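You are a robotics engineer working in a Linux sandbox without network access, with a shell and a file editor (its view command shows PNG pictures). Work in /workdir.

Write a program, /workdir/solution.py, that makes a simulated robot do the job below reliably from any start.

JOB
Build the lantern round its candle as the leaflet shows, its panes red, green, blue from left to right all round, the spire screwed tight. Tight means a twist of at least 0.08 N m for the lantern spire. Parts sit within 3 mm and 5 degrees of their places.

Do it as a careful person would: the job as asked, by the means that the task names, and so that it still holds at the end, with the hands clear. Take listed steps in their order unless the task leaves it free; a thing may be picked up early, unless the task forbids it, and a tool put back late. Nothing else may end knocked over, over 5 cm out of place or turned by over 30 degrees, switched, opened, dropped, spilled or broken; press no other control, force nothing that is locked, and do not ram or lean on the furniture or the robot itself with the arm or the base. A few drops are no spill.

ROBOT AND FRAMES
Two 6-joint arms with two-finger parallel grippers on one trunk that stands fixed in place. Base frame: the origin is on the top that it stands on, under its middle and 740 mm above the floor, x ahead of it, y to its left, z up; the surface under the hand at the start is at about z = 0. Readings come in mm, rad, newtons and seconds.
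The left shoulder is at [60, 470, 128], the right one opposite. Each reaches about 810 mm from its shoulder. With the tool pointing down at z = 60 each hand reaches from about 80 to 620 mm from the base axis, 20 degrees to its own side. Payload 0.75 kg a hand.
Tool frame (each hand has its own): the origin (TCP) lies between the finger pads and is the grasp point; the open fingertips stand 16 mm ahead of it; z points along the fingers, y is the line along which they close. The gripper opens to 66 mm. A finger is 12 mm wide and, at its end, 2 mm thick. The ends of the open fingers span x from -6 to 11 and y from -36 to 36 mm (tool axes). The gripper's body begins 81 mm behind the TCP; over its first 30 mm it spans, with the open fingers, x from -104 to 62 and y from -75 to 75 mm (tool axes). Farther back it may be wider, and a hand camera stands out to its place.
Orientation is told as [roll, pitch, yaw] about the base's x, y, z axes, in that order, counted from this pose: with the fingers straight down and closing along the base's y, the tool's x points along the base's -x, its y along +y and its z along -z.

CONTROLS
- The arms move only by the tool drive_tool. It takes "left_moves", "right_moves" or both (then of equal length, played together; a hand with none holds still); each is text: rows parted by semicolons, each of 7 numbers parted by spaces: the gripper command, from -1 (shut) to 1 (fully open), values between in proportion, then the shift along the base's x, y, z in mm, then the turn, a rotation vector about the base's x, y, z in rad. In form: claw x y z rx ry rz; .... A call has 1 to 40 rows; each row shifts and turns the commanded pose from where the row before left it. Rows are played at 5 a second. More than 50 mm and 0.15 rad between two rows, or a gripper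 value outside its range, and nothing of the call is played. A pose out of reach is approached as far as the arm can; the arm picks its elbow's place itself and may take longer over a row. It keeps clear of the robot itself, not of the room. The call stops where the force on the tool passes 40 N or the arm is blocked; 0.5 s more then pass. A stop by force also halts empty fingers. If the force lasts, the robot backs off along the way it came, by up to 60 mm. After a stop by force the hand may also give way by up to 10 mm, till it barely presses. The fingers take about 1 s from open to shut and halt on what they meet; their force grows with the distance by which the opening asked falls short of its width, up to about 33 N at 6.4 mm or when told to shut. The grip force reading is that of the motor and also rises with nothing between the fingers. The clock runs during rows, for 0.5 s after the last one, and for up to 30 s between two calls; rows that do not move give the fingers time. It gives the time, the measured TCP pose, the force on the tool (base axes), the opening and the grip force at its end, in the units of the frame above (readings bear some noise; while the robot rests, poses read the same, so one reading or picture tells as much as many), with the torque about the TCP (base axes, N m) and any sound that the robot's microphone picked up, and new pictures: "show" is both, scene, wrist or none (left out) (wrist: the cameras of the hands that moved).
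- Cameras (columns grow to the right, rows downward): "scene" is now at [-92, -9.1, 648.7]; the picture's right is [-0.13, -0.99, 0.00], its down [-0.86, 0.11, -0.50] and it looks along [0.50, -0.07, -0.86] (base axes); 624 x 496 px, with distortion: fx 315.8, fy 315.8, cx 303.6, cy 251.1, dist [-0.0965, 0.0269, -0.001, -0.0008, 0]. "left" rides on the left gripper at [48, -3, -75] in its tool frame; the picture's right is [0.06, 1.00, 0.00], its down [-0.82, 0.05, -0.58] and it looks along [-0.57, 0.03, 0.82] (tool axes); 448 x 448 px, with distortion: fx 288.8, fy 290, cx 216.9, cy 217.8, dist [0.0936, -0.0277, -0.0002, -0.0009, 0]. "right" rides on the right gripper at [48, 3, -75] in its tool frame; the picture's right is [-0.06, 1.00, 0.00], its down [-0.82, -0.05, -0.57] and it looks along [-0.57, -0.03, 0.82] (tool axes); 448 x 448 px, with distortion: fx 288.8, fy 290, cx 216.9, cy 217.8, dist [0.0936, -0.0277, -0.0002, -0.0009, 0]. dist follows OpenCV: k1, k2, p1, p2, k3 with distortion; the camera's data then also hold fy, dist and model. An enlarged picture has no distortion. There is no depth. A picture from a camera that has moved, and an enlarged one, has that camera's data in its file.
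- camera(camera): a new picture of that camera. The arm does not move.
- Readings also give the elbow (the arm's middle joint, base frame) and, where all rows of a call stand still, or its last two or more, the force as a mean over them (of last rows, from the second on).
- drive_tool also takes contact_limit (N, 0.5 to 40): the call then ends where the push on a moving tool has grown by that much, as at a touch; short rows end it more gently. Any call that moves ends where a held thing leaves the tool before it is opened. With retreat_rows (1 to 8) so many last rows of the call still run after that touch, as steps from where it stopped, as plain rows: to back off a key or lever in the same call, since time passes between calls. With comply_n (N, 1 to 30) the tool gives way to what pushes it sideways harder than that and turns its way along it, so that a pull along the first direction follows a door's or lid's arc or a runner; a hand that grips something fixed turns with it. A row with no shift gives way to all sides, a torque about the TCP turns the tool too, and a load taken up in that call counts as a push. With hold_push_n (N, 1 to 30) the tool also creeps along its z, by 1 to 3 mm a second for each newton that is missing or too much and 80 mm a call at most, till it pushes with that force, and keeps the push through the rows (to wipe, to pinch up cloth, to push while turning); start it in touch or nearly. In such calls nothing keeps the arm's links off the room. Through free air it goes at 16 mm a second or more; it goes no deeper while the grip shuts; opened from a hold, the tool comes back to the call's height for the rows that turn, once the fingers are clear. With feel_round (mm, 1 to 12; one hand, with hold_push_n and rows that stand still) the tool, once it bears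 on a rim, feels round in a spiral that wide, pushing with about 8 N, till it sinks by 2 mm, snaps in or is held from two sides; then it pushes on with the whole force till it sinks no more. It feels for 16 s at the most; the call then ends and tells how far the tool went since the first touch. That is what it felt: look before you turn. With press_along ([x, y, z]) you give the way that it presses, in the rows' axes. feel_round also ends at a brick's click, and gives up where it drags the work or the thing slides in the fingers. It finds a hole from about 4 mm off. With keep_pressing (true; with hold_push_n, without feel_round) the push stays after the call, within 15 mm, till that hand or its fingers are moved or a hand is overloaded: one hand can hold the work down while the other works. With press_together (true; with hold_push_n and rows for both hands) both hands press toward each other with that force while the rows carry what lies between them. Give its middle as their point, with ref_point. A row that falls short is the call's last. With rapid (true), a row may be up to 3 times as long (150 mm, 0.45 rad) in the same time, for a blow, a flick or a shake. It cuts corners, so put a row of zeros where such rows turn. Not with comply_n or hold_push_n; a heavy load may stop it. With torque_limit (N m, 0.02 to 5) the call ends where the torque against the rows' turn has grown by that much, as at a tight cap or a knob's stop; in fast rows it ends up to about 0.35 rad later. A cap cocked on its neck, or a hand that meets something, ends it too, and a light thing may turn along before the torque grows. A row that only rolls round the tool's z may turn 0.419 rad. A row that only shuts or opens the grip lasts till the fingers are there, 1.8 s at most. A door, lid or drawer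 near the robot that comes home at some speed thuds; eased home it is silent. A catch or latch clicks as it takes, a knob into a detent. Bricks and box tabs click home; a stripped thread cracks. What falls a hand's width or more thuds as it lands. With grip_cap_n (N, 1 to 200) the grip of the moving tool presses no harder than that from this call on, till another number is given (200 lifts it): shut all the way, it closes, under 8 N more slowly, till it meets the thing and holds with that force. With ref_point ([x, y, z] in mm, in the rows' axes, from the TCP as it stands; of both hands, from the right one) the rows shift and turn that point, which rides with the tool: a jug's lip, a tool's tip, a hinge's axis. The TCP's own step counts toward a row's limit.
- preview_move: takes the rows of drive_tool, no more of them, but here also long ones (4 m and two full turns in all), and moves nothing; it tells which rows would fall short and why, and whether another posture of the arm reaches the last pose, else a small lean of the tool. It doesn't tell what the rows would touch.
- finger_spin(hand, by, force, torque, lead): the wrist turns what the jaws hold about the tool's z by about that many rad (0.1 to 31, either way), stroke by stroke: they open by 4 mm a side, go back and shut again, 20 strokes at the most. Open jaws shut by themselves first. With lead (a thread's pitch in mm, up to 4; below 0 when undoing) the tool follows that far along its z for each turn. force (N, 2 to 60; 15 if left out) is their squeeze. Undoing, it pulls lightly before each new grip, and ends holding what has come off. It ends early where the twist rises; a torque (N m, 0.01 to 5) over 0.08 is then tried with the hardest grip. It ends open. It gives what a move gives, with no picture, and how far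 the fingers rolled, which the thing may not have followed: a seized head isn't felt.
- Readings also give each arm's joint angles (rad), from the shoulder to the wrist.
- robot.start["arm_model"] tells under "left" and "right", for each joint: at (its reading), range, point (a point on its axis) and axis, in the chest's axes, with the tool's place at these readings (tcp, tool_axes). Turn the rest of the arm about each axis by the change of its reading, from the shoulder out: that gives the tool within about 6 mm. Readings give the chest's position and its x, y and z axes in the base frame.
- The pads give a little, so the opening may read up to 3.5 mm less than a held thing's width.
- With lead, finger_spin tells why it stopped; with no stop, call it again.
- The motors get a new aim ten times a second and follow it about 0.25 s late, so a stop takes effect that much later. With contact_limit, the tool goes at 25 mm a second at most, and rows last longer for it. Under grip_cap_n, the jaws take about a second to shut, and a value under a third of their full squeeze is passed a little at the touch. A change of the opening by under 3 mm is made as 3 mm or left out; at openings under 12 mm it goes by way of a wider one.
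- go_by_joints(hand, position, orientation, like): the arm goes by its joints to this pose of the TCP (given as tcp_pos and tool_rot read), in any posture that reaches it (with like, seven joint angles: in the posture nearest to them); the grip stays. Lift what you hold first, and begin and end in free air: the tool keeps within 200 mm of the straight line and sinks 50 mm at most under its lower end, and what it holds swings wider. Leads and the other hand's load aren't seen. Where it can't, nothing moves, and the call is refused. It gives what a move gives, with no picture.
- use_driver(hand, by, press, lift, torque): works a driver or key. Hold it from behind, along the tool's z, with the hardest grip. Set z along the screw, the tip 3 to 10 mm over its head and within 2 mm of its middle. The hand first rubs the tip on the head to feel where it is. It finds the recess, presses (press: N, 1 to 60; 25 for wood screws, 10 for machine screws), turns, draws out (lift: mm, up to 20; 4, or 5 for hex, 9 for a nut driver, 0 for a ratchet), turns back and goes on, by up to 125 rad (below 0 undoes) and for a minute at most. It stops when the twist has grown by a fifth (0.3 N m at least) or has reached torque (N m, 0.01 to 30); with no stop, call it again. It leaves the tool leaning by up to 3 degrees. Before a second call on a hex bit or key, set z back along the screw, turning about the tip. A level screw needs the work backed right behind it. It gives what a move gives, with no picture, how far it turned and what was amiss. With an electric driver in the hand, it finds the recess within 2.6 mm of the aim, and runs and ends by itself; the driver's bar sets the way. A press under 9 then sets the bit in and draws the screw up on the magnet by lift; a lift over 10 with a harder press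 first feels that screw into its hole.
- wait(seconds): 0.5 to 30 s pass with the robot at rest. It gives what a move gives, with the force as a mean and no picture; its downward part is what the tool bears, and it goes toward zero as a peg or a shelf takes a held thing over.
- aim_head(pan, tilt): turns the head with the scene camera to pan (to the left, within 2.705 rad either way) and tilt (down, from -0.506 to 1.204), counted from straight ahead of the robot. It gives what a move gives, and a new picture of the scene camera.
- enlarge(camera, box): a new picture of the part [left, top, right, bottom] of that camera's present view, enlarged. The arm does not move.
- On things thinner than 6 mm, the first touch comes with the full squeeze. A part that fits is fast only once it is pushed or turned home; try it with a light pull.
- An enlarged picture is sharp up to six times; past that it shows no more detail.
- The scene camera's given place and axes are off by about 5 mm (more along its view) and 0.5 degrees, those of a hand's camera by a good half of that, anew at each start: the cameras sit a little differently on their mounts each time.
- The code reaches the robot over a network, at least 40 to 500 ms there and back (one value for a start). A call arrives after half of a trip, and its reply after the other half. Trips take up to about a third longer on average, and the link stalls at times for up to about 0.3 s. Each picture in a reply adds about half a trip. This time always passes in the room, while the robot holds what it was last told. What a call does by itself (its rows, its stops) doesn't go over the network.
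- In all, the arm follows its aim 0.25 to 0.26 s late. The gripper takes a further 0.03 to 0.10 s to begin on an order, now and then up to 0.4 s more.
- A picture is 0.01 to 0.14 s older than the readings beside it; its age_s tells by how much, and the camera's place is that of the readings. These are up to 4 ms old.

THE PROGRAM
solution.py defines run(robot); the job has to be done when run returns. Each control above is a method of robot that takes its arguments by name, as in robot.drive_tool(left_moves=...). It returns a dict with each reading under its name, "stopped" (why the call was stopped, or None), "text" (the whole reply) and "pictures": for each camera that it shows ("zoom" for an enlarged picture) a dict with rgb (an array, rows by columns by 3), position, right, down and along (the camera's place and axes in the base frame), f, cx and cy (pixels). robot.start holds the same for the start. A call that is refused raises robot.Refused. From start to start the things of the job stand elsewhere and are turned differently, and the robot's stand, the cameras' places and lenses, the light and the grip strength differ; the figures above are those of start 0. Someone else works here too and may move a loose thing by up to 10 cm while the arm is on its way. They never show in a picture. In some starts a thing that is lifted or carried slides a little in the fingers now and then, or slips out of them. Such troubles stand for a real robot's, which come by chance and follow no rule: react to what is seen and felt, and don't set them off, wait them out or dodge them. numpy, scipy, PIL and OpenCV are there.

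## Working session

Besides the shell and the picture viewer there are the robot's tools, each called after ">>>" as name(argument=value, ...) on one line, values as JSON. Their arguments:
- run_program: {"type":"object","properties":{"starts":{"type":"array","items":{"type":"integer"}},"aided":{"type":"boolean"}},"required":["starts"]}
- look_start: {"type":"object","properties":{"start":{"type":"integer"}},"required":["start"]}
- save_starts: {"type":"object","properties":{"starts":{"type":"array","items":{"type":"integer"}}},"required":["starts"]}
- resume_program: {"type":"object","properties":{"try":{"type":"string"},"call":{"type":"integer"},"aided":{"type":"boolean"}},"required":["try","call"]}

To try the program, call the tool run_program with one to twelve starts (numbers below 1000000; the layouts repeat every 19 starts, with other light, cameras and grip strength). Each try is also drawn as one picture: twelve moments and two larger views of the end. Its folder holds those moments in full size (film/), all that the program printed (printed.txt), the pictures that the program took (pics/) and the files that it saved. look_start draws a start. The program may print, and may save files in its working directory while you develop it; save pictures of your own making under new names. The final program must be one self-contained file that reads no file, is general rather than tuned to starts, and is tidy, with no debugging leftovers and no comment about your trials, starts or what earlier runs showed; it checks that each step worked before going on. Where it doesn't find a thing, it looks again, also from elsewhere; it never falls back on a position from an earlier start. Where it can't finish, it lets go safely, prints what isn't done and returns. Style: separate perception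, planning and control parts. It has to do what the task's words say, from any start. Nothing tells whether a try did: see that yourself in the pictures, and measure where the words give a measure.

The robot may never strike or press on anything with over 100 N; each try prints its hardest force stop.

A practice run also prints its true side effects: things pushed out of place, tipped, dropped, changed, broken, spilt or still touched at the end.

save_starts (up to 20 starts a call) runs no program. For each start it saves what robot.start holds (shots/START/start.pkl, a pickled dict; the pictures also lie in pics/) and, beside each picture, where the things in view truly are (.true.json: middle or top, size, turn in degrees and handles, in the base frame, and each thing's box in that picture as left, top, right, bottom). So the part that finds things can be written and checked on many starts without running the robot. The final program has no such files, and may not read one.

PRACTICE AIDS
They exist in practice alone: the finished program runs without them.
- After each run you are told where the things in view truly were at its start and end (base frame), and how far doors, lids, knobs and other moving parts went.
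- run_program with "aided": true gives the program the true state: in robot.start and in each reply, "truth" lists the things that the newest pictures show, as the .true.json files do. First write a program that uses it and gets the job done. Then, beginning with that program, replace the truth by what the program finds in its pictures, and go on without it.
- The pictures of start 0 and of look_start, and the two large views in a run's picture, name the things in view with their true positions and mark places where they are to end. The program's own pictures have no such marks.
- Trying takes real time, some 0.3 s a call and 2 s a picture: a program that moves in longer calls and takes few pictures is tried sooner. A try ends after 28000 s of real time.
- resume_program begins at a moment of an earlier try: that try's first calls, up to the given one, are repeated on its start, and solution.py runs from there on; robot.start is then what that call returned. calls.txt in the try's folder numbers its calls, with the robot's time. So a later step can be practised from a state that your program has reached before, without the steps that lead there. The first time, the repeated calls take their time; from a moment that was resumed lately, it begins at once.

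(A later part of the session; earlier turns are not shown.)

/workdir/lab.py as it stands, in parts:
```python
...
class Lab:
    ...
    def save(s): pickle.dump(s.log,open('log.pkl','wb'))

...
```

>>> run_program(starts=[1041,1042,1043,1044,1045,1046,1047,1048,1049])

```text
start 1041: the program ran to its end; ended at 817 s after 468 calls; force stops 0; side effects: none; picture: runs/093_start1041/film.png
truly, at the start (base frame, mm): lantern foot middle [274.0, 0.0, 17.0], turned -162.0 degrees; candle stub middle [128.0, 60.0, 30.0], turned 133.0 degrees; lantern post middle [328.0, 274.0, 66.0], turned 4.0 degrees; lantern post middle [332.0, 215.0, 66.0], turned 4.0 degrees; lantern post middle [336.0, 155.0, 66.0], turned 4.0 degrees; lantern post middle [388.0, 279.0, 66.0], turned 4.0 degrees; lantern post middle [392.0, 219.0, 66.0], turned 4.0 degrees; lantern post middle [396.0, 159.0, 66.0], turned 4.0 degrees; red pane middle [176.0, -300.0, 57.0], turned -75.0 degrees; green pane middle [264.0, -362.0, 57.0], turned -75.0 degrees; blue pane middle [156.0, -220.0, 57.0], turned -75.0 degrees; red pane middle [223.0, -203.0, 57.0], turned -75.0 degrees; green pane middle [197.0, -379.0, 57.0], turned -75.0 degrees; blue pane middle [244.0, -282.0, 57.0], turned -75.0 degrees; lantern roof middle [425.0, -296.0, 40.0], turned -51.0 degrees; lantern spire middle [170.0, 273.0, 14.0], turned 18.0 degrees
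truly, at the end (base frame, mm): lantern foot middle [192.0, -26.0, 17.0], turned -162.0 degrees; lantern post middle [233.0, 18.0, 73.0], turned 47.0 degrees; lantern post middle [251.0, -39.0, 73.0], turned -133.0 degrees; lantern post middle [210.0, -83.0, 73.0], turned -73.0 degrees; lantern post middle [174.0, 31.0, 73.0], turned -13.0 degrees; lantern post middle [134.0, -13.0, 73.0], turned -73.0 degrees; lantern post middle [152.0, -70.0, 73.0], turned -133.0 degrees; green pane middle [181.0, -76.0, 80.0], turned -13.0 degrees; blue pane middle [230.0, -61.0, 80.0], turned -133.0 degrees; red pane middle [143.0, -41.0, 80.0], turned -73.0 degrees; blue pane middle [154.0, 9.0, 80.0], turned 47.0 degrees; lantern roof middle [192.0, -26.0, 160.0], turned -45.0 degrees; lantern spire middle [192.0, -26.0, 212.0], turned -163.0 degrees; pane block middle [208.0, -291.0, 14.0], turned -76.0 degrees; post block middle [362.0, 217.0, 13.0], turned -86.0 degrees
The lantern is built.

start 1042: the program ran to its end; ended at 1106 s after 536 calls; force stops 0; side effects: none; picture: runs/093_start1042/film.png
truly, at the start (base frame, mm): lantern foot middle [325.0, 91.0, 17.0], turned -123.0 degrees; candle stub middle [164.0, 47.0, 30.0], turned 72.0 degrees; lantern post middle [324.0, 424.0, 66.0], turned 32.0 degrees; lantern post middle [356.0, 373.0, 66.0], turned 32.0 degrees; lantern post middle [387.0, 322.0, 66.0], turned 32.0 degrees; lantern post middle [375.0, 456.0, 66.0], turned 32.0 degrees; lantern post middle [406.0, 405.0, 66.0], turned 32.0 degrees; lantern post middle [438.0, 354.0, 66.0], turned 32.0 degrees; red pane middle [224.0, -267.0, 57.0], turned -61.0 degrees; green pane middle [324.0, -305.0, 57.0], turned -61.0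 degrees; blue pane middle [184.0, -195.0, 57.0], turned -61.0 degrees; red pane middle [246.0, -162.0, 57.0], turned -61.0 degrees; green pane middle [263.0, -339.0, 57.0], turned -61.0 degrees; blue pane middle [285.0, -234.0, 57.0], turned -61.0 degrees; lantern roof middle [513.0, -175.0, 40.0], turned -62.0 degrees; lantern spire middle [123.0, 246.0, 14.0], turned 41.0 degrees
truly, at the end (base frame, mm): lantern foot middle [185.0, -21.0, 17.0], turned -112.0 degrees; lantern post middle [233.0, 16.0, 73.0], turned 37.0 degrees; lantern post middle [241.0, -43.0, 73.0], turned -143.0 degrees; lantern post middle [193.0, -80.0, 73.0], turned -83.0 degrees; lantern post middle [177.0, 39.0, 73.0], turned -22.0 degrees; lantern post middle [130.0, 2.0, 73.0], turned 37.0 degrees; lantern post middle [138.0, -57.0, 73.0], turned -143.0 degrees; green pane middle [217.0, -62.0, 80.0], turned 37.0 degrees; red pane middle [166.0, -68.0, 80.0], turned -22.0 degrees; green pane middle [154.0, 21.0, 80.0], turned -143.0 degrees; blue pane middle [134.0, -27.0, 80.0], turned -82.0 degrees; lantern roof middle [186.0, -20.0, 160.0], turned 5.0 degrees; lantern spire middle [186.0, -20.0, 212.0], turned 153.0 degrees; post block middle [381.0, 389.0, 13.0], turned -58.0 degrees; pane block middle [252.0, -252.0, 14.0], turned -61.0 degrees
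The lantern is built.

start 1043: the program ran to its end; ended at 871 s after 467 calls; force stops 0; side effects: none; picture: runs/093_start1043/film.png
truly, at the start (base frame, mm): lantern foot middle [243.0, 145.0, 17.0], turned 19.0 degrees; candle stub middle [297.0, -16.0, 30.0], turned 4.0 degrees; lantern post middle [339.0, 490.0, 66.0], turned 11.0 degrees; lantern post middle [351.0, 431.0, 66.0], turned 11.0 degrees; lantern post middle [362.0, 372.0, 66.0], turned 11.0 degrees; lantern post middle [398.0, 502.0, 66.0], turned 11.0 degrees; lantern post middle [410.0, 443.0, 66.0], turned 11.0 degrees; lantern post middle [421.0, 384.0, 66.0], turned 11.0 degrees; red pane middle [198.0, -218.0, 57.0], turned -93.0 degrees; green pane middle [264.0, -303.0, 57.0], turned -93.0 degrees; blue pane middle [202.0, -136.0, 57.0], turned -93.0 degrees; red pane middle [272.0, -139.0, 57.0], turned -93.0 degrees; green pane middle [194.0, -300.0, 57.0], turned -93.0 degrees; blue pane middle [268.0, -221.0, 57.0], turned -93.0 degrees; lantern roof middle [415.0, -216.0, 40.0], turned -37.0 degrees; lantern spire middle [92.0, 263.0, 14.0], turned 3.0 degrees
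truly, at the end (base frame, mm): lantern foot middle [166.0, 20.0, 17.0], turned 59.0 degrees; lantern post middle [115.0, 52.0, 73.0], turned -92.0 degrees; lantern post middle [114.0, -8.0, 73.0], turned -152.0 degrees; lantern post middle [164.0, -39.0, 73.0], turned -92.0 degrees; lantern post middle [168.0, 80.0, 73.0], turned -151.0 degrees; lantern post middle [219.0, 49.0, 73.0], turned 28.0 degrees; lantern post middle [217.0, -11.0, 73.0], turned -32.0 degrees; red pane middle [194.0, 64.0, 80.0], turned 148.0 degrees; green pane middle [142.0, 66.0, 80.0], turned 28.0 degrees; blue pane middle [114.0, 22.0, 80.0], turned -92.0 degrees; lantern roof middle [167.0, 20.0, 160.0], turned 118.0 degrees; lantern spire middle [167.0, 20.0, 212.0], turned 148.0 degrees; post block middle [380.0, 437.0, 13.0], turned -79.0 degrees; pane block middle [231.0, -220.0, 14.0], turned -93.0 degrees; leaflet middle [596.0, 334.0, 133.0], turned -85.0 degrees
The lantern is built.

start 1044: the program ran to its end; ended at 949 s after 442 calls; force stops 0; side effects: none; picture: runs/093_start1044/film.png
truly, at the start (base frame, mm): lantern foot middle [324.0, 76.0, 17.0], turned -106.0 degrees; candle stub middle [99.0, 285.0, 30.0], turned 98.0 degrees; lantern post middle [347.0, 453.0, 66.0], turned 15.0 degrees; lantern post middle [362.0, 395.0, 66.0], turned 15.0 degrees; lantern post middle [377.0, 337.0, 66.0], turned 15.0 degrees; lantern post middle [405.0, 469.0, 66.0], turned 15.0 degrees; lantern post middle [420.0, 410.0, 66.0], turned 15.0 degrees; lantern post middle [435.0, 352.0, 66.0], turned 15.0 degrees; red pane middle [227.0, -214.0, 57.0], turned -98.0 degrees; green pane middle [284.0, -305.0, 57.0], turned -98.0 degrees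; blue pane middle [239.0, -133.0, 57.0], turned -98.0 degrees; red pane middle [308.0, -143.0, 57.0], turned -98.0 degrees; green pane middle [215.0, -295.0, 57.0], turned -98.0 degrees; blue pane middle [296.0, -224.0, 57.0], turned -98.0 degrees; lantern roof middle [545.0, -31.0, 40.0], turned 46.0 degrees; lantern spire middle [32.0, 262.0, 14.0], turned -170.0 degrees
truly, at the end (base frame, mm): lantern foot middle [171.0, -1.0, 17.0], turned -123.0 degrees; lantern post middle [121.0, 32.0, 73.0], turned -94.0 degrees; lantern post middle [222.0, -33.0, 73.0], turned -153.0 degrees; lantern post middle [168.0, -60.0, 73.0], turned -94.0 degrees; lantern post middle [174.0, 59.0, 73.0], turned -33.0 degrees; lantern post middle [224.0, 26.0, 73.0], turned -93.0 degrees; lantern post middle [118.0, -28.0, 73.0], turned -33.0 degrees; blue pane middle [194.0, -47.0, 80.0], turned -153.0 degrees; red pane middle [119.0, 2.0, 80.0], turned -93.0 degrees; green pane middle [143.0, -44.0, 80.0], turned -33.0 degrees; lantern roof middle [171.0, -2.0, 160.0], turned 55.0 degrees; lantern spire middle [171.0, -2.0, 212.0], turned 139.0 degrees; post block middle [391.0, 403.0, 13.0], turned -75.0 degrees; pane block middle [263.0, -219.0, 14.0], turned -98.0 degrees; leaflet middle [585.0, 338.0, 133.0], turned -89.0 degrees
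The lantern is built.

start 1045: the program ran to its end; ended at 804 s after 452 calls; force stops 0; side effects: none; picture: runs/093_start1045/film.png
truly, at the start (base frame, mm): lantern foot middle [207.0, 67.0, 17.0], turned -107.0 degrees; candle stub middle [135.0, -138.0, 30.0], turned -128.0 degrees; lantern post middle [204.0, 327.0, 66.0], turned 15.0 degrees; lantern post middle [219.0, 269.0, 66.0], turned 15.0 degrees; lantern post middle [234.0, 211.0, 66.0], turned 15.0 degrees; lantern post middle [262.0, 343.0, 66.0], turned 15.0 degrees; lantern post middle [277.0, 285.0, 66.0], turned 15.0 degrees; lantern post middle [292.0, 227.0, 66.0], turned 15.0 degrees; red pane middle [219.0, -301.0, 57.0], turned -124.0 degrees; green pane middle [231.0, -408.0, 57.0], turned -124.0 degrees; blue pane middle [264.0, -233.0, 57.0], turned -124.0 degrees; red pane middle [322.0, -271.0, 57.0], turned -124.0 degrees; green pane middle [173.0, -369.0, 57.0], turned -124.0 degrees; blue pane middle [277.0, -340.0, 57.0], turned -124.0 degrees; lantern roof middle [499.0, -228.0, 40.0], turned 82.0 degrees; lantern spire middle [79.0, 208.0, 14.0], turned -166.0 degrees
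truly, at the end (base frame, mm): lantern foot middle [172.0, -13.0, 17.0], turned -116.0 degrees; lantern post middle [118.0, 14.0, 73.0], turned -87.0 degrees; lantern post middle [122.0, -46.0, 73.0], turned -27.0 degrees; lantern post middle [176.0, -73.0, 73.0], turned -87.0 degrees; lantern post middle [167.0, 47.0, 73.0], turned -27.0 degrees; lantern post middle [221.0, 20.0, 73.0], turned 33.0 degrees; lantern post middle [226.0, -40.0, 73.0], turned -147.0 degrees; blue pane middle [200.0, -57.0, 80.0], turned -147.0 degrees; red pane middle [120.0, -16.0, 80.0], turned -87.0 degrees; green pane middle [148.0, -59.0, 80.0], turned -27.0 degrees; blue pane middle [143.0, 30.0, 80.0], turned -147.0 degrees; lantern roof middle [172.0, -13.0, 160.0], turned 123.0 degrees; lantern spire middle [172.0, -13.0, 212.0], turned -177.0 degrees; pane block middle [247.0, -319.0, 14.0], turned -124.0 degrees; post block middle [248.0, 277.0, 13.0], turned -75.0 degrees; leaflet middle [505.0, 167.0, 133.0], turned -84.0 degrees
The lantern is built.

start 1046: the program ran to its end; ended at 861 s after 468 calls; force stops 0; side effects: none; picture: runs/093_start1046/film.png
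truly, at the start (base frame, mm): lantern foot middle [226.0, -33.0, 17.0], turned -172.0 degrees; candle stub middle [368.0, 191.0, 30.0], turned -87.0 degrees; lantern post middle [225.0, 326.0, 66.0], turned -5.0 degrees; lantern post middle [219.0, 266.0, 66.0], turned -5.0 degrees; lantern post middle [214.0, 206.0, 66.0], turned -5.0 degrees; lantern post middle [284.0, 321.0, 66.0], turned -5.0 degrees; lantern post middle [279.0, 261.0, 66.0], turned -5.0 degrees; lantern post middle [274.0, 201.0, 66.0], turned -5.0 degrees; red pane middle [179.0, -326.0, 57.0], turned -77.0 degrees; green pane middle [266.0, -390.0, 57.0], turned -77.0 degrees; blue pane middle [161.0, -246.0, 57.0], turned -77.0 degrees; red pane middle [230.0, -230.0, 57.0], turned -77.0 degrees; green pane middle [197.0, -406.0, 57.0], turned -77.0 degrees; blue pane middle [248.0, -310.0, 57.0], turned -77.0 degrees; lantern roof middle [469.0, -254.0, 40.0], turned -32.0 degrees; lantern spire middle [90.0, 40.0, 14.0], turned 2.0 degrees
truly, at the end (base frame, mm): lantern foot middle [197.0, -27.0, 17.0], turned -171.0 degrees; candle stub middle [197.0, -27.0, 46.0], turned -109.0 degrees; lantern post middle [141.0, -5.0, 73.0], turned -82.0 degrees; lantern post middle [150.0, -64.0, 73.0], turned -142.0 degrees; lantern post middle [206.0, -86.0, 73.0], turned -81.0 degrees; lantern post middle [187.0, 32.0, 73.0], turned -22.0 degrees; lantern post middle [252.0, -48.0, 73.0], turned -141.0 degrees; green pane middle [177.0, -75.0, 80.0], turned -21.0 degrees; blue pane middle [228.0, -67.0, 80.0], turned 39.0 degrees; red pane middle [145.0, -34.0, 80.0], turned -82.0 degrees; blue pane middle [164.0, 14.0, 80.0], turned -142.0 degrees; lantern roof middle [196.0, -27.0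, 160.0], turned 7.0 degrees; lantern spire middle [196.0, -27.0, 212.0], turned 149.0 degrees; pane block middle [212.0, -318.0, 14.0], turned -77.0 degrees; post block middle [249.0, 264.0, 13.0], turned -95.0 degrees
The lantern is built.

start 1047: the program ran to its end; ended at 875 s after 448 calls; force stops 0; side effects: none; picture: runs/093_start1047/film.png
truly, at the start (base frame, mm): lantern foot middle [211.0, 90.0, 17.0], turned 52.0 degrees; candle stub middle [457.0, 276.0, 30.0], turned 98.0 degrees; lantern post middle [339.0, 412.0, 66.0], turned -16.0 degrees; lantern post middle [323.0, 354.0, 66.0], turned -16.0 degrees; lantern post middle [307.0, 296.0, 66.0], turned -16.0 degrees; lantern post middle [397.0, 396.0, 66.0], turned -16.0 degrees; lantern post middle [381.0, 338.0, 66.0], turned -16.0 degrees; lantern post middle [365.0, 280.0, 66.0], turned -16.0 degrees; red pane middle [182.0, -171.0, 57.0], turned -112.0 degrees; green pane middle [216.0, -274.0, 57.0], turned -112.0 degrees; blue pane middle [213.0, -96.0, 57.0], turned -112.0 degrees; red pane middle [278.0, -122.0, 57.0], turned -112.0 degrees; green pane middle [151.0, -247.0, 57.0], turned -112.0 degrees; blue pane middle [247.0, -198.0, 57.0], turned -112.0 degrees; lantern roof middle [505.0, -113.0, 40.0], turned 20.0 degrees; lantern spire middle [195.0, 354.0, 14.0], turned -179.0 degrees
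truly, at the end (base frame, mm): lantern foot middle [159.0, 44.0, 17.0], turned 40.0 degrees; candle stub middle [159.0, 44.0, 46.0], turned 108.0 degrees; lantern post middle [180.0, 100.0, 73.0], turned -171.0 degrees; lantern post middle [218.0, 54.0, 73.0], turned 9.0 degrees; lantern post middle [121.0, 90.0, 73.0], turned -111.0 degrees; lantern post middle [100.0, 34.0, 73.0], turned -51.0 degrees; lantern post middle [138.0, -12.0, 73.0], turned -111.0 degrees; red pane middle [199.0, 77.0, 80.0], turned -51.0 degrees; green pane middle [151.0, 95.0, 80.0], turned 9.0 degrees; red pane middle [119.0, 11.0, 80.0], turned -51.0 degrees; blue pane middle [111.0, 62.0, 80.0], turned -111.0 degrees; lantern roof middle [159.0, 44.0, 160.0], turned 37.0 degrees; lantern spire middle [159.0, 44.0, 212.0], turned 130.0 degrees; post block middle [352.0, 346.0, 13.0], turned -105.0 degrees; pane block middle [212.0, -184.0, 14.0], turned -112.0 degrees; leaflet middle [599.0, 295.0, 133.0], turned -94.0 degrees
The lantern is built.

start 1048: the program ran to its end; ended at 831 s after 458 calls; force stops 0; side effects: none; picture: runs/093_start1048/film.png
truly, at the start (base frame, mm): lantern foot middle [221.0, 96.0, 17.0], turned -167.0 degrees; candle stub middle [207.0, 435.0, 30.0], turned -115.0 degrees; lantern post middle [305.0, 379.0, 66.0], turned 19.0 degrees; lantern post middle [325.0, 323.0, 66.0], turned 19.0 degrees; lantern post middle [344.0, 266.0, 66.0], turned 19.0 degrees; lantern post middle [362.0, 399.0, 66.0], turned 19.0 degrees; lantern post middle [381.0, 342.0, 66.0], turned 19.0 degrees; lantern post middle [401.0, 285.0, 66.0], turned 19.0 degrees; red pane middle [180.0, -262.0, 57.0], turned -92.0 degrees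; green pane middle [247.0, -346.0, 57.0], turned -92.0 degrees; blue pane middle [183.0, -180.0, 57.0], turned -92.0 degrees; red pane middle [253.0, -182.0, 57.0], turned -92.0 degrees; green pane middle [177.0, -344.0, 57.0], turned -92.0 degrees; blue pane middle [250.0, -264.0, 57.0], turned -92.0 degrees; lantern roof middle [397.0, -127.0, 40.0], turned 174.0 degrees; lantern spire middle [49.0, 143.0, 14.0], turned -161.0 degrees
truly, at the end (base frame, mm): lantern foot middle [161.0, -16.0, 17.0], turned -176.0 degrees; lantern post middle [108.0, 11.0, 73.0], turned -87.0 degrees; lantern post middle [215.0, -43.0, 73.0], turned -147.0 degrees; lantern post middle [165.0, -75.0, 73.0], turned -87.0 degrees; lantern post middle [158.0, 44.0, 73.0], turned -27.0 degrees; lantern post middle [211.0, 17.0, 73.0], turned 33.0 degrees; lantern post middle [112.0, -48.0, 73.0], turned -147.0 degrees; blue pane middle [189.0, -59.0, 80.0], turned -147.0 degrees; red pane middle [110.0, -18.0, 80.0], turned -87.0 degrees; green pane middle [138.0, -62.0, 80.0], turned -27.0 degrees; lantern roof middle [161.0, -15.0, 160.0], turned -179.0 degrees; lantern spire middle [161.0, -15.0, 212.0], turned 151.0 degrees; post block middle [352.0, 332.0, 13.0], turned -71.0 degrees; pane block middle [212.0, -263.0, 14.0], turned -92.0 degrees; leaflet middle [555.0, 242.0, 133.0], turned -88.0 degrees
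The lantern is built.

start 1049: the program ran to its end; ended at 895 s after 451 calls; force stops 0; side effects: none; picture: runs/093_start1049/film.png
truly, at the start (base frame, mm): lantern foot middle [254.0, 28.0, 17.0], turned 121.0 degrees; candle stub middle [360.0, -170.0, 30.0], turned 95.0 degrees; lantern post middle [352.0, 318.0, 66.0], turned 4.0 degrees; lantern post middle [357.0, 258.0, 66.0], turned 4.0 degrees; lantern post middle [361.0, 198.0, 66.0], turned 4.0 degrees; lantern post middle [412.0, 322.0, 66.0], turned 4.0 degrees; lantern post middle [417.0, 262.0, 66.0], turned 4.0 degrees; lantern post middle [421.0, 202.0, 66.0], turned 4.0 degrees; red pane middle [240.0, -334.0, 57.0], turned -98.0 degrees; green pane middle [298.0, -425.0, 57.0], turned -98.0 degrees; blue pane middle [251.0, -253.0, 57.0], turned -98.0 degrees; red pane middle [320.0, -262.0, 57.0], turned -98.0 degrees; green pane middle [228.0, -415.0, 57.0], turned -98.0 degrees; blue pane middle [309.0, -344.0, 57.0], turned -98.0 degrees; lantern roof middle [560.0, -300.0, 40.0], turned 70.0 degrees; lantern spire middle [126.0, 197.0, 14.0], turned -169.0 degrees
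truly, at the end (base frame, mm): lantern foot middle [189.0, -19.0, 17.0], turned 132.0 degrees; lantern post middle [132.0, 0.0, 73.0], turned -79.0 degrees; lantern post middle [144.0, -59.0, 73.0], turned -19.0 degrees; lantern post middle [201.0, -78.0, 73.0], turned -79.0 degrees; lantern post middle [177.0, 40.0, 73.0], turned -19.0 degrees; lantern post middle [234.0, 20.0, 73.0], turned -79.0 degrees; lantern post middle [246.0, -38.0, 73.0], turned -139.0 degrees; blue pane middle [223.0, -58.0, 80.0], turned -139.0 degrees; red pane middle [138.0, -29.0, 80.0], turned -79.0 degrees; green pane middle [172.0, -68.0, 80.0], turned -19.0 degrees; blue pane middle [155.0, 20.0, 80.0], turned 41.0 degrees; lantern roof middle [189.0, -20.0, 160.0], turned 131.0 degrees; lantern spire middle [189.0, -20.0, 212.0], turned 155.0 degrees; pane block middle [271.0, -338.0, 14.0], turned -99.0 degrees; post block middle [387.0, 260.0, 13.0], turned -86.0 degrees
The lantern is built.
```

```bash
cd /workdir && cmp solution.py sol_092.py && echo same && wc -l solution.py && python -m py_compile solution.py && echo compiles && ls
```

```text
same
2609 solution.py
compiles
__pycache__
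build.py
dev.py
devhooks.py
drops.py
e1.py
e10.py
e2.py
e3.py
e4.py
e5.py
e6.py
e7.py
e8.py
e9.py
ed.py
exp.py
id5.pkl
lab.py
lags.py
layouts.py
lg.py
lint.py
m_fing.py
m_foot.py
m_more.py
m_peg.py
m_rack.py
m_rest.py
mo.py
mos.py
ov.py
pics
rec.py
replay.py
res.py
runs
shots
sim.py
sl.py
sol_043.py
sol_068.py
sol_082.py
sol_089.py
sol_091.py
sol_092.py
solution.py
src
src_033
src_038
src_044
src_052
src_058b
src_063
src_066
src_079
src_082
start0
stub.py
stub_ajar.py
stub_centre.py
stub_drops.py
stub_twist.py
t1.py
t10.py
t11.py
t12.py
t13.py
t14.py
t15.py
t16.py
t17.py
t18.py
t19.py
t2.py
t20.py
t21.py
t22.py
t23.py
t24.py
t25.py
t26.py
t27.py
t28.py
t29.py
t3.py
t30.py
t31.py
t32.py
t33.py
t34.py
t35.py
t36.py
t37.py
t38.py
t4.py
t40.py
t41.py
t42.py
t43.py
t44.py
t45.py
t46.py
t47.py
t48.py
t49.py
t5.py
t50.py
t51.py
t52.py
t53.py
t54.py
t55.py
t56.py
t57.py
t6.py
t7.py
t8.py
t9.py
tp.py
view
xp.py
```

```bash
cd /workdir && ls runs | tail -8; for d in $(ls -d runs/*092* runs/*093* 2>/dev/null); do echo $d; ls $d | head -20; done
```

```text
093_start1042
093_start1043
093_start1044
093_start1045
093_start1046
093_start1047
093_start1048
093_start1049
runs/092_start1040
calls.txt
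film
film.png
pics
printed.txt
solution.py
runs/093_start1041
calls.txt
film
film.png
pics
printed.txt
solution.py
runs/093_start1042
calls.txt
film
film.png
pics
printed.txt
solution.py
runs/093_start1043
calls.txt
film
film.png
pics
printed.txt
solution.py
runs/093_start1044
calls.txt
film
film.png
pics
printed.txt
solution.py
runs/093_start1045
calls.txt
film
film.png
pics
printed.txt
solution.py
runs/093_start1046
calls.txt
film
film.png
pics
printed.txt
solution.py
runs/093_start1047
calls.txt
film
film.png
pics
printed.txt
solution.py
runs/093_start1048
calls.txt
film
film.png
pics
printed.txt
solution.py
runs/093_start1049
calls.txt
film
film.png
pics
printed.txt
solution.py
```

```bash
cd /workdir && for d in runs/092_start1040 runs/093_*; do cmp $d/solution.py solution.py && echo "$d same"; echo "--"; tail -5 $d/printed.txt; done; ls runs/093_start1042/film; python -c "
from PIL import Image
import glob
print(Image.open('runs/093_start1042/film.png').size)
for f in sorted(glob.glob('runs/093_start1042/film/*')): print(f, Image.open(f).size)
"
```

```text
runs/092_start1040 same
--
The lantern is built.
runs/093_start1041 same
--
The lantern is built.
runs/093_start1042 same
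--
The lantern is built.
runs/093_start1043 same
--
The lantern is built.
runs/093_start1044 same
--
The lantern is built.
runs/093_start1045 same
--
The lantern is built.
runs/093_start1046 same
--
The lantern is built.
runs/093_start1047 same
--
The lantern is built.
runs/093_start1048 same
--
The lantern is built.
runs/093_start1049 same
--
The lantern is built.
00_0s.png
01_29s.png
02_60s.png
03_108s.png
04_164s.png
05_240s.png
06_384s.png
07_527s.png
08_692s.png
09_810s.png
10_947s.png
11_1106s.png
(1280, 1000)
runs/093_start1042/film/00_0s.png (640, 400)
runs/093_start1042/film/01_29s.png (640, 400)
runs/093_start1042/film/02_60s.png (640, 400)
runs/093_start1042/film/03_108s.png (640, 400)
runs/093_start1042/film/04_164s.png (640, 400)
runs/093_start1042/film/05_240s.png (640, 400)
runs/093_start1042/film/06_384s.png (640, 400)
runs/093_start1042/film/07_527s.png (640, 400)
runs/093_start1042/film/08_692s.png (640, 400)
runs/093_start1042/film/09_810s.png (640, 400)
runs/093_start1042/film/10_947s.png (640, 400)
runs/093_start1042/film/11_1106s.png (640, 400)
```

View /workdir/runs/093_start1042/film.png

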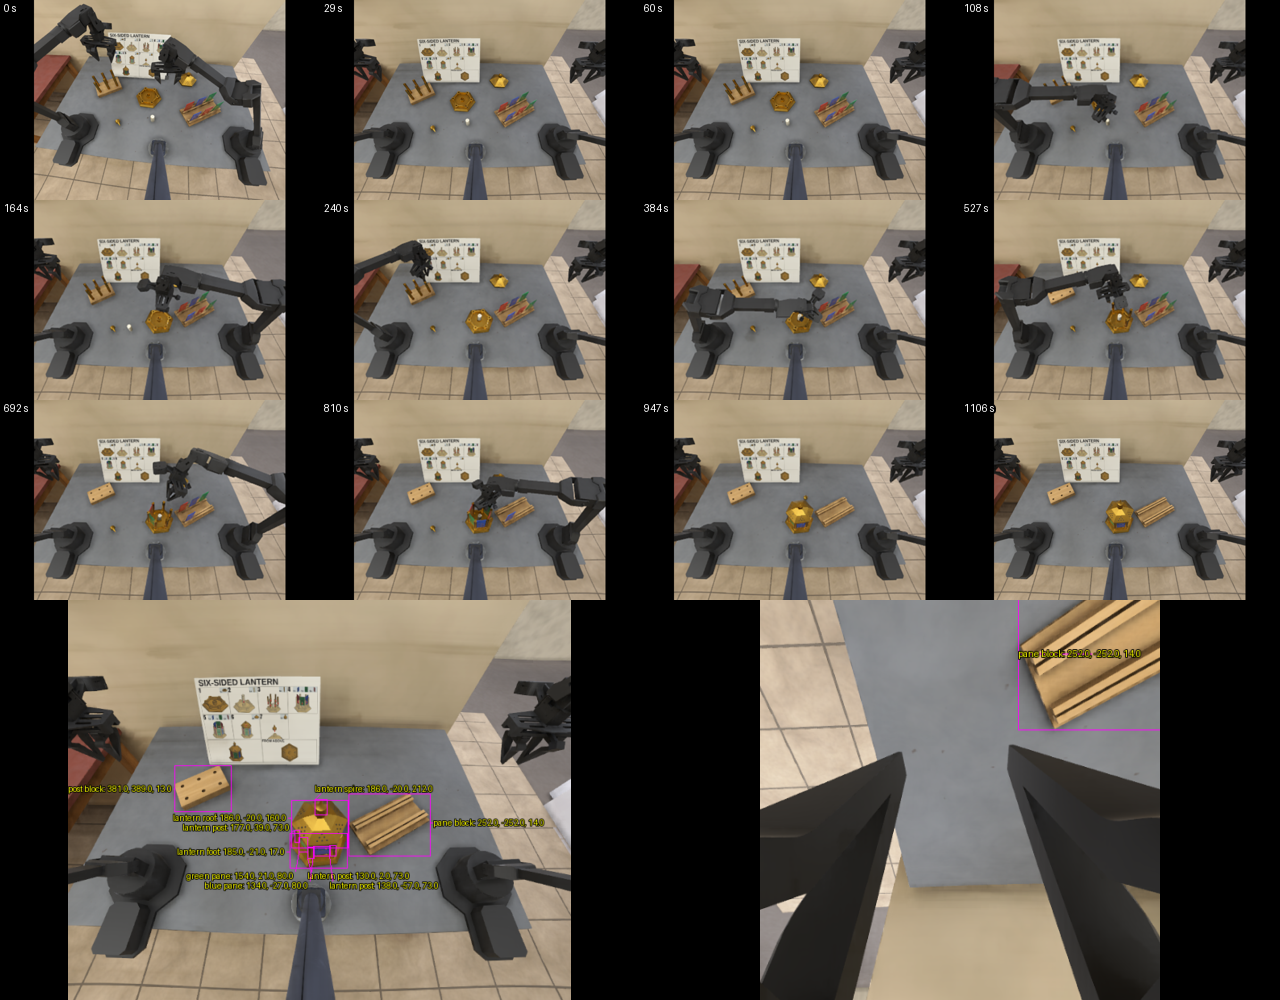

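```bash
cd /workdir && python -c "
from PIL import Image, ImageDraw
import glob
ds=['runs/092_start1040']+sorted(glob.glob('runs/093_*'))
W=Image.new('RGB',(4*480,3*380))
for i,d in enumerate(ds):
    f=sorted(glob.glob(d+'/film/*'))[-1]
    im=Image.open(f).convert('RGB').crop((150,60,490,330)).resize((480,380),Image.LANCZOS)
    ImageDraw.Draw(im).text((5,5),d[-4:]+' '+f.split('_')[-1],fill=(255,0,0))
    W.paste(im,((i%4)*480,(i//4)*380))
W.save('view/final_ten.png')
"
```

```text
(no output)
```

View /workdir/view/final_ten.png

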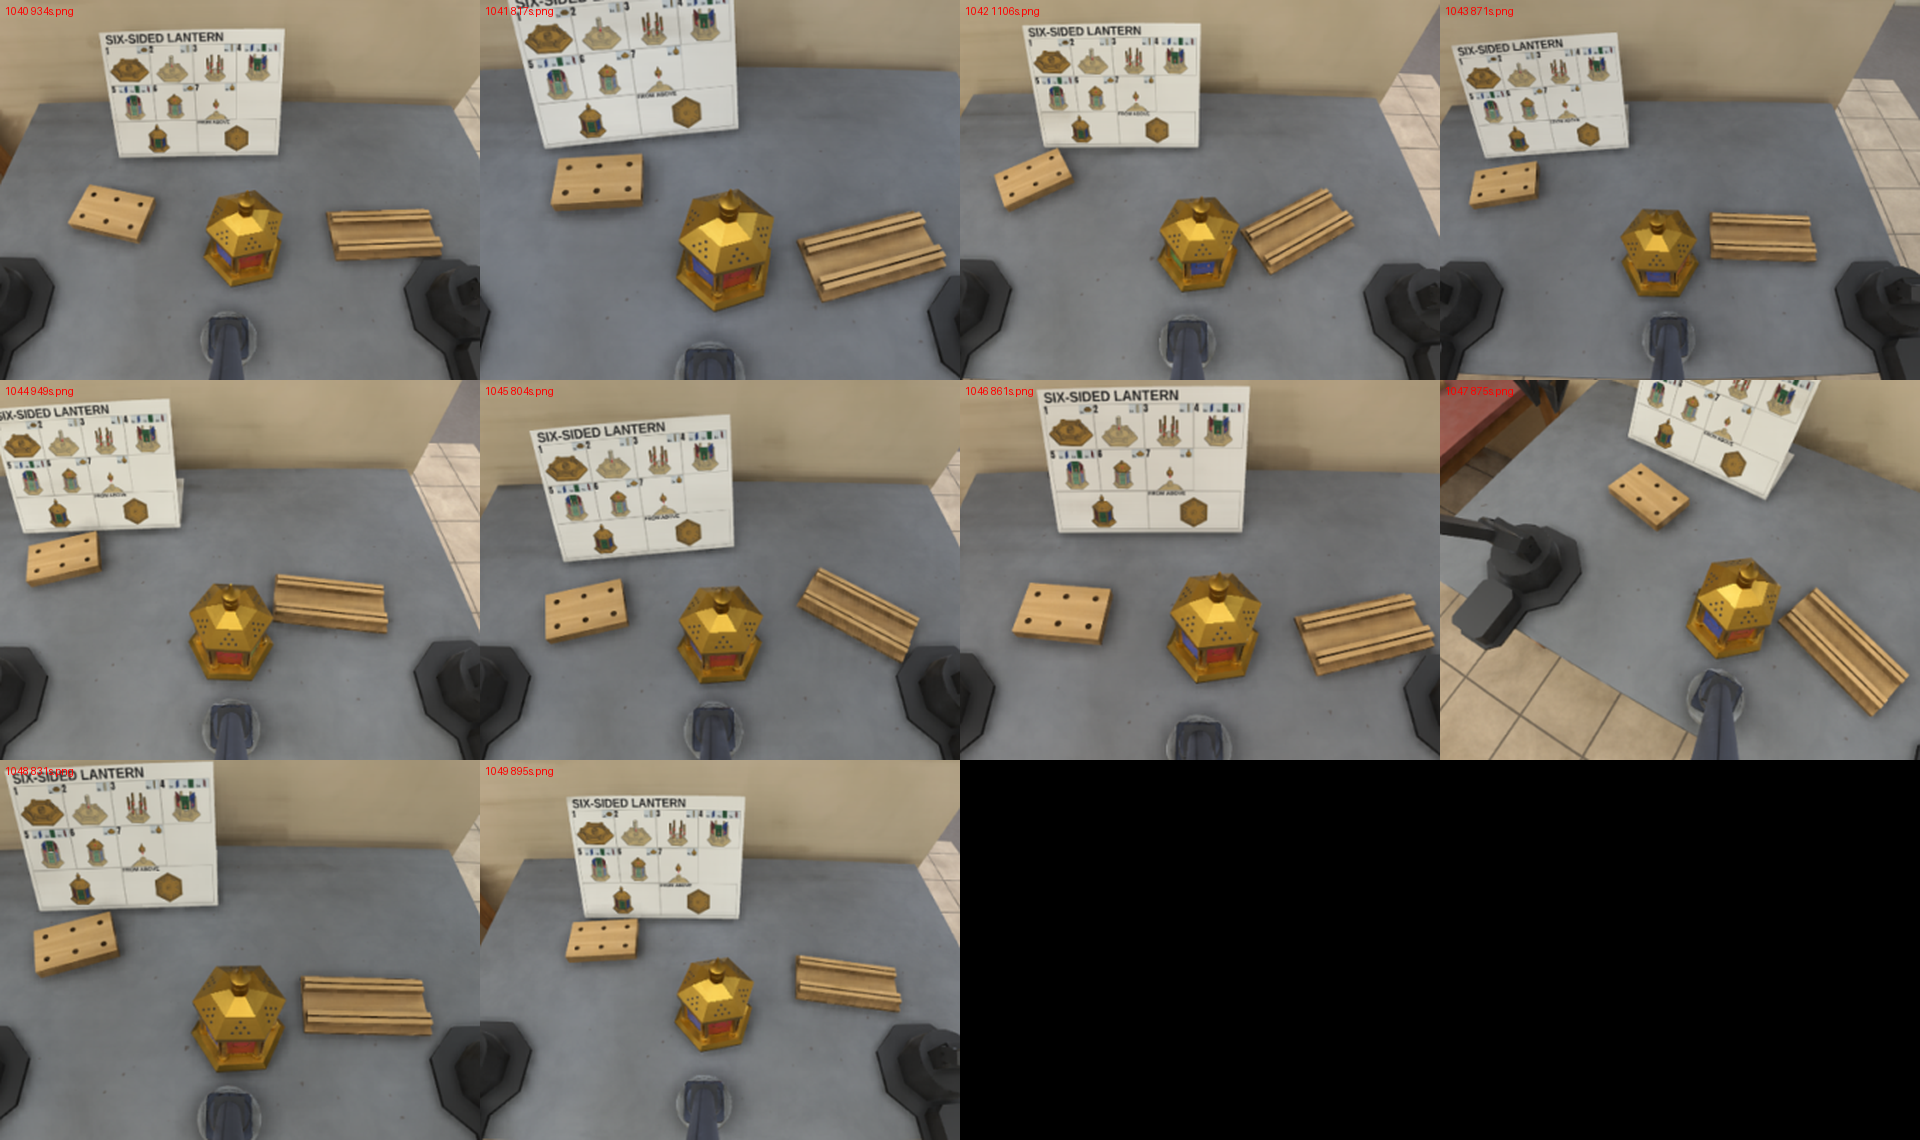

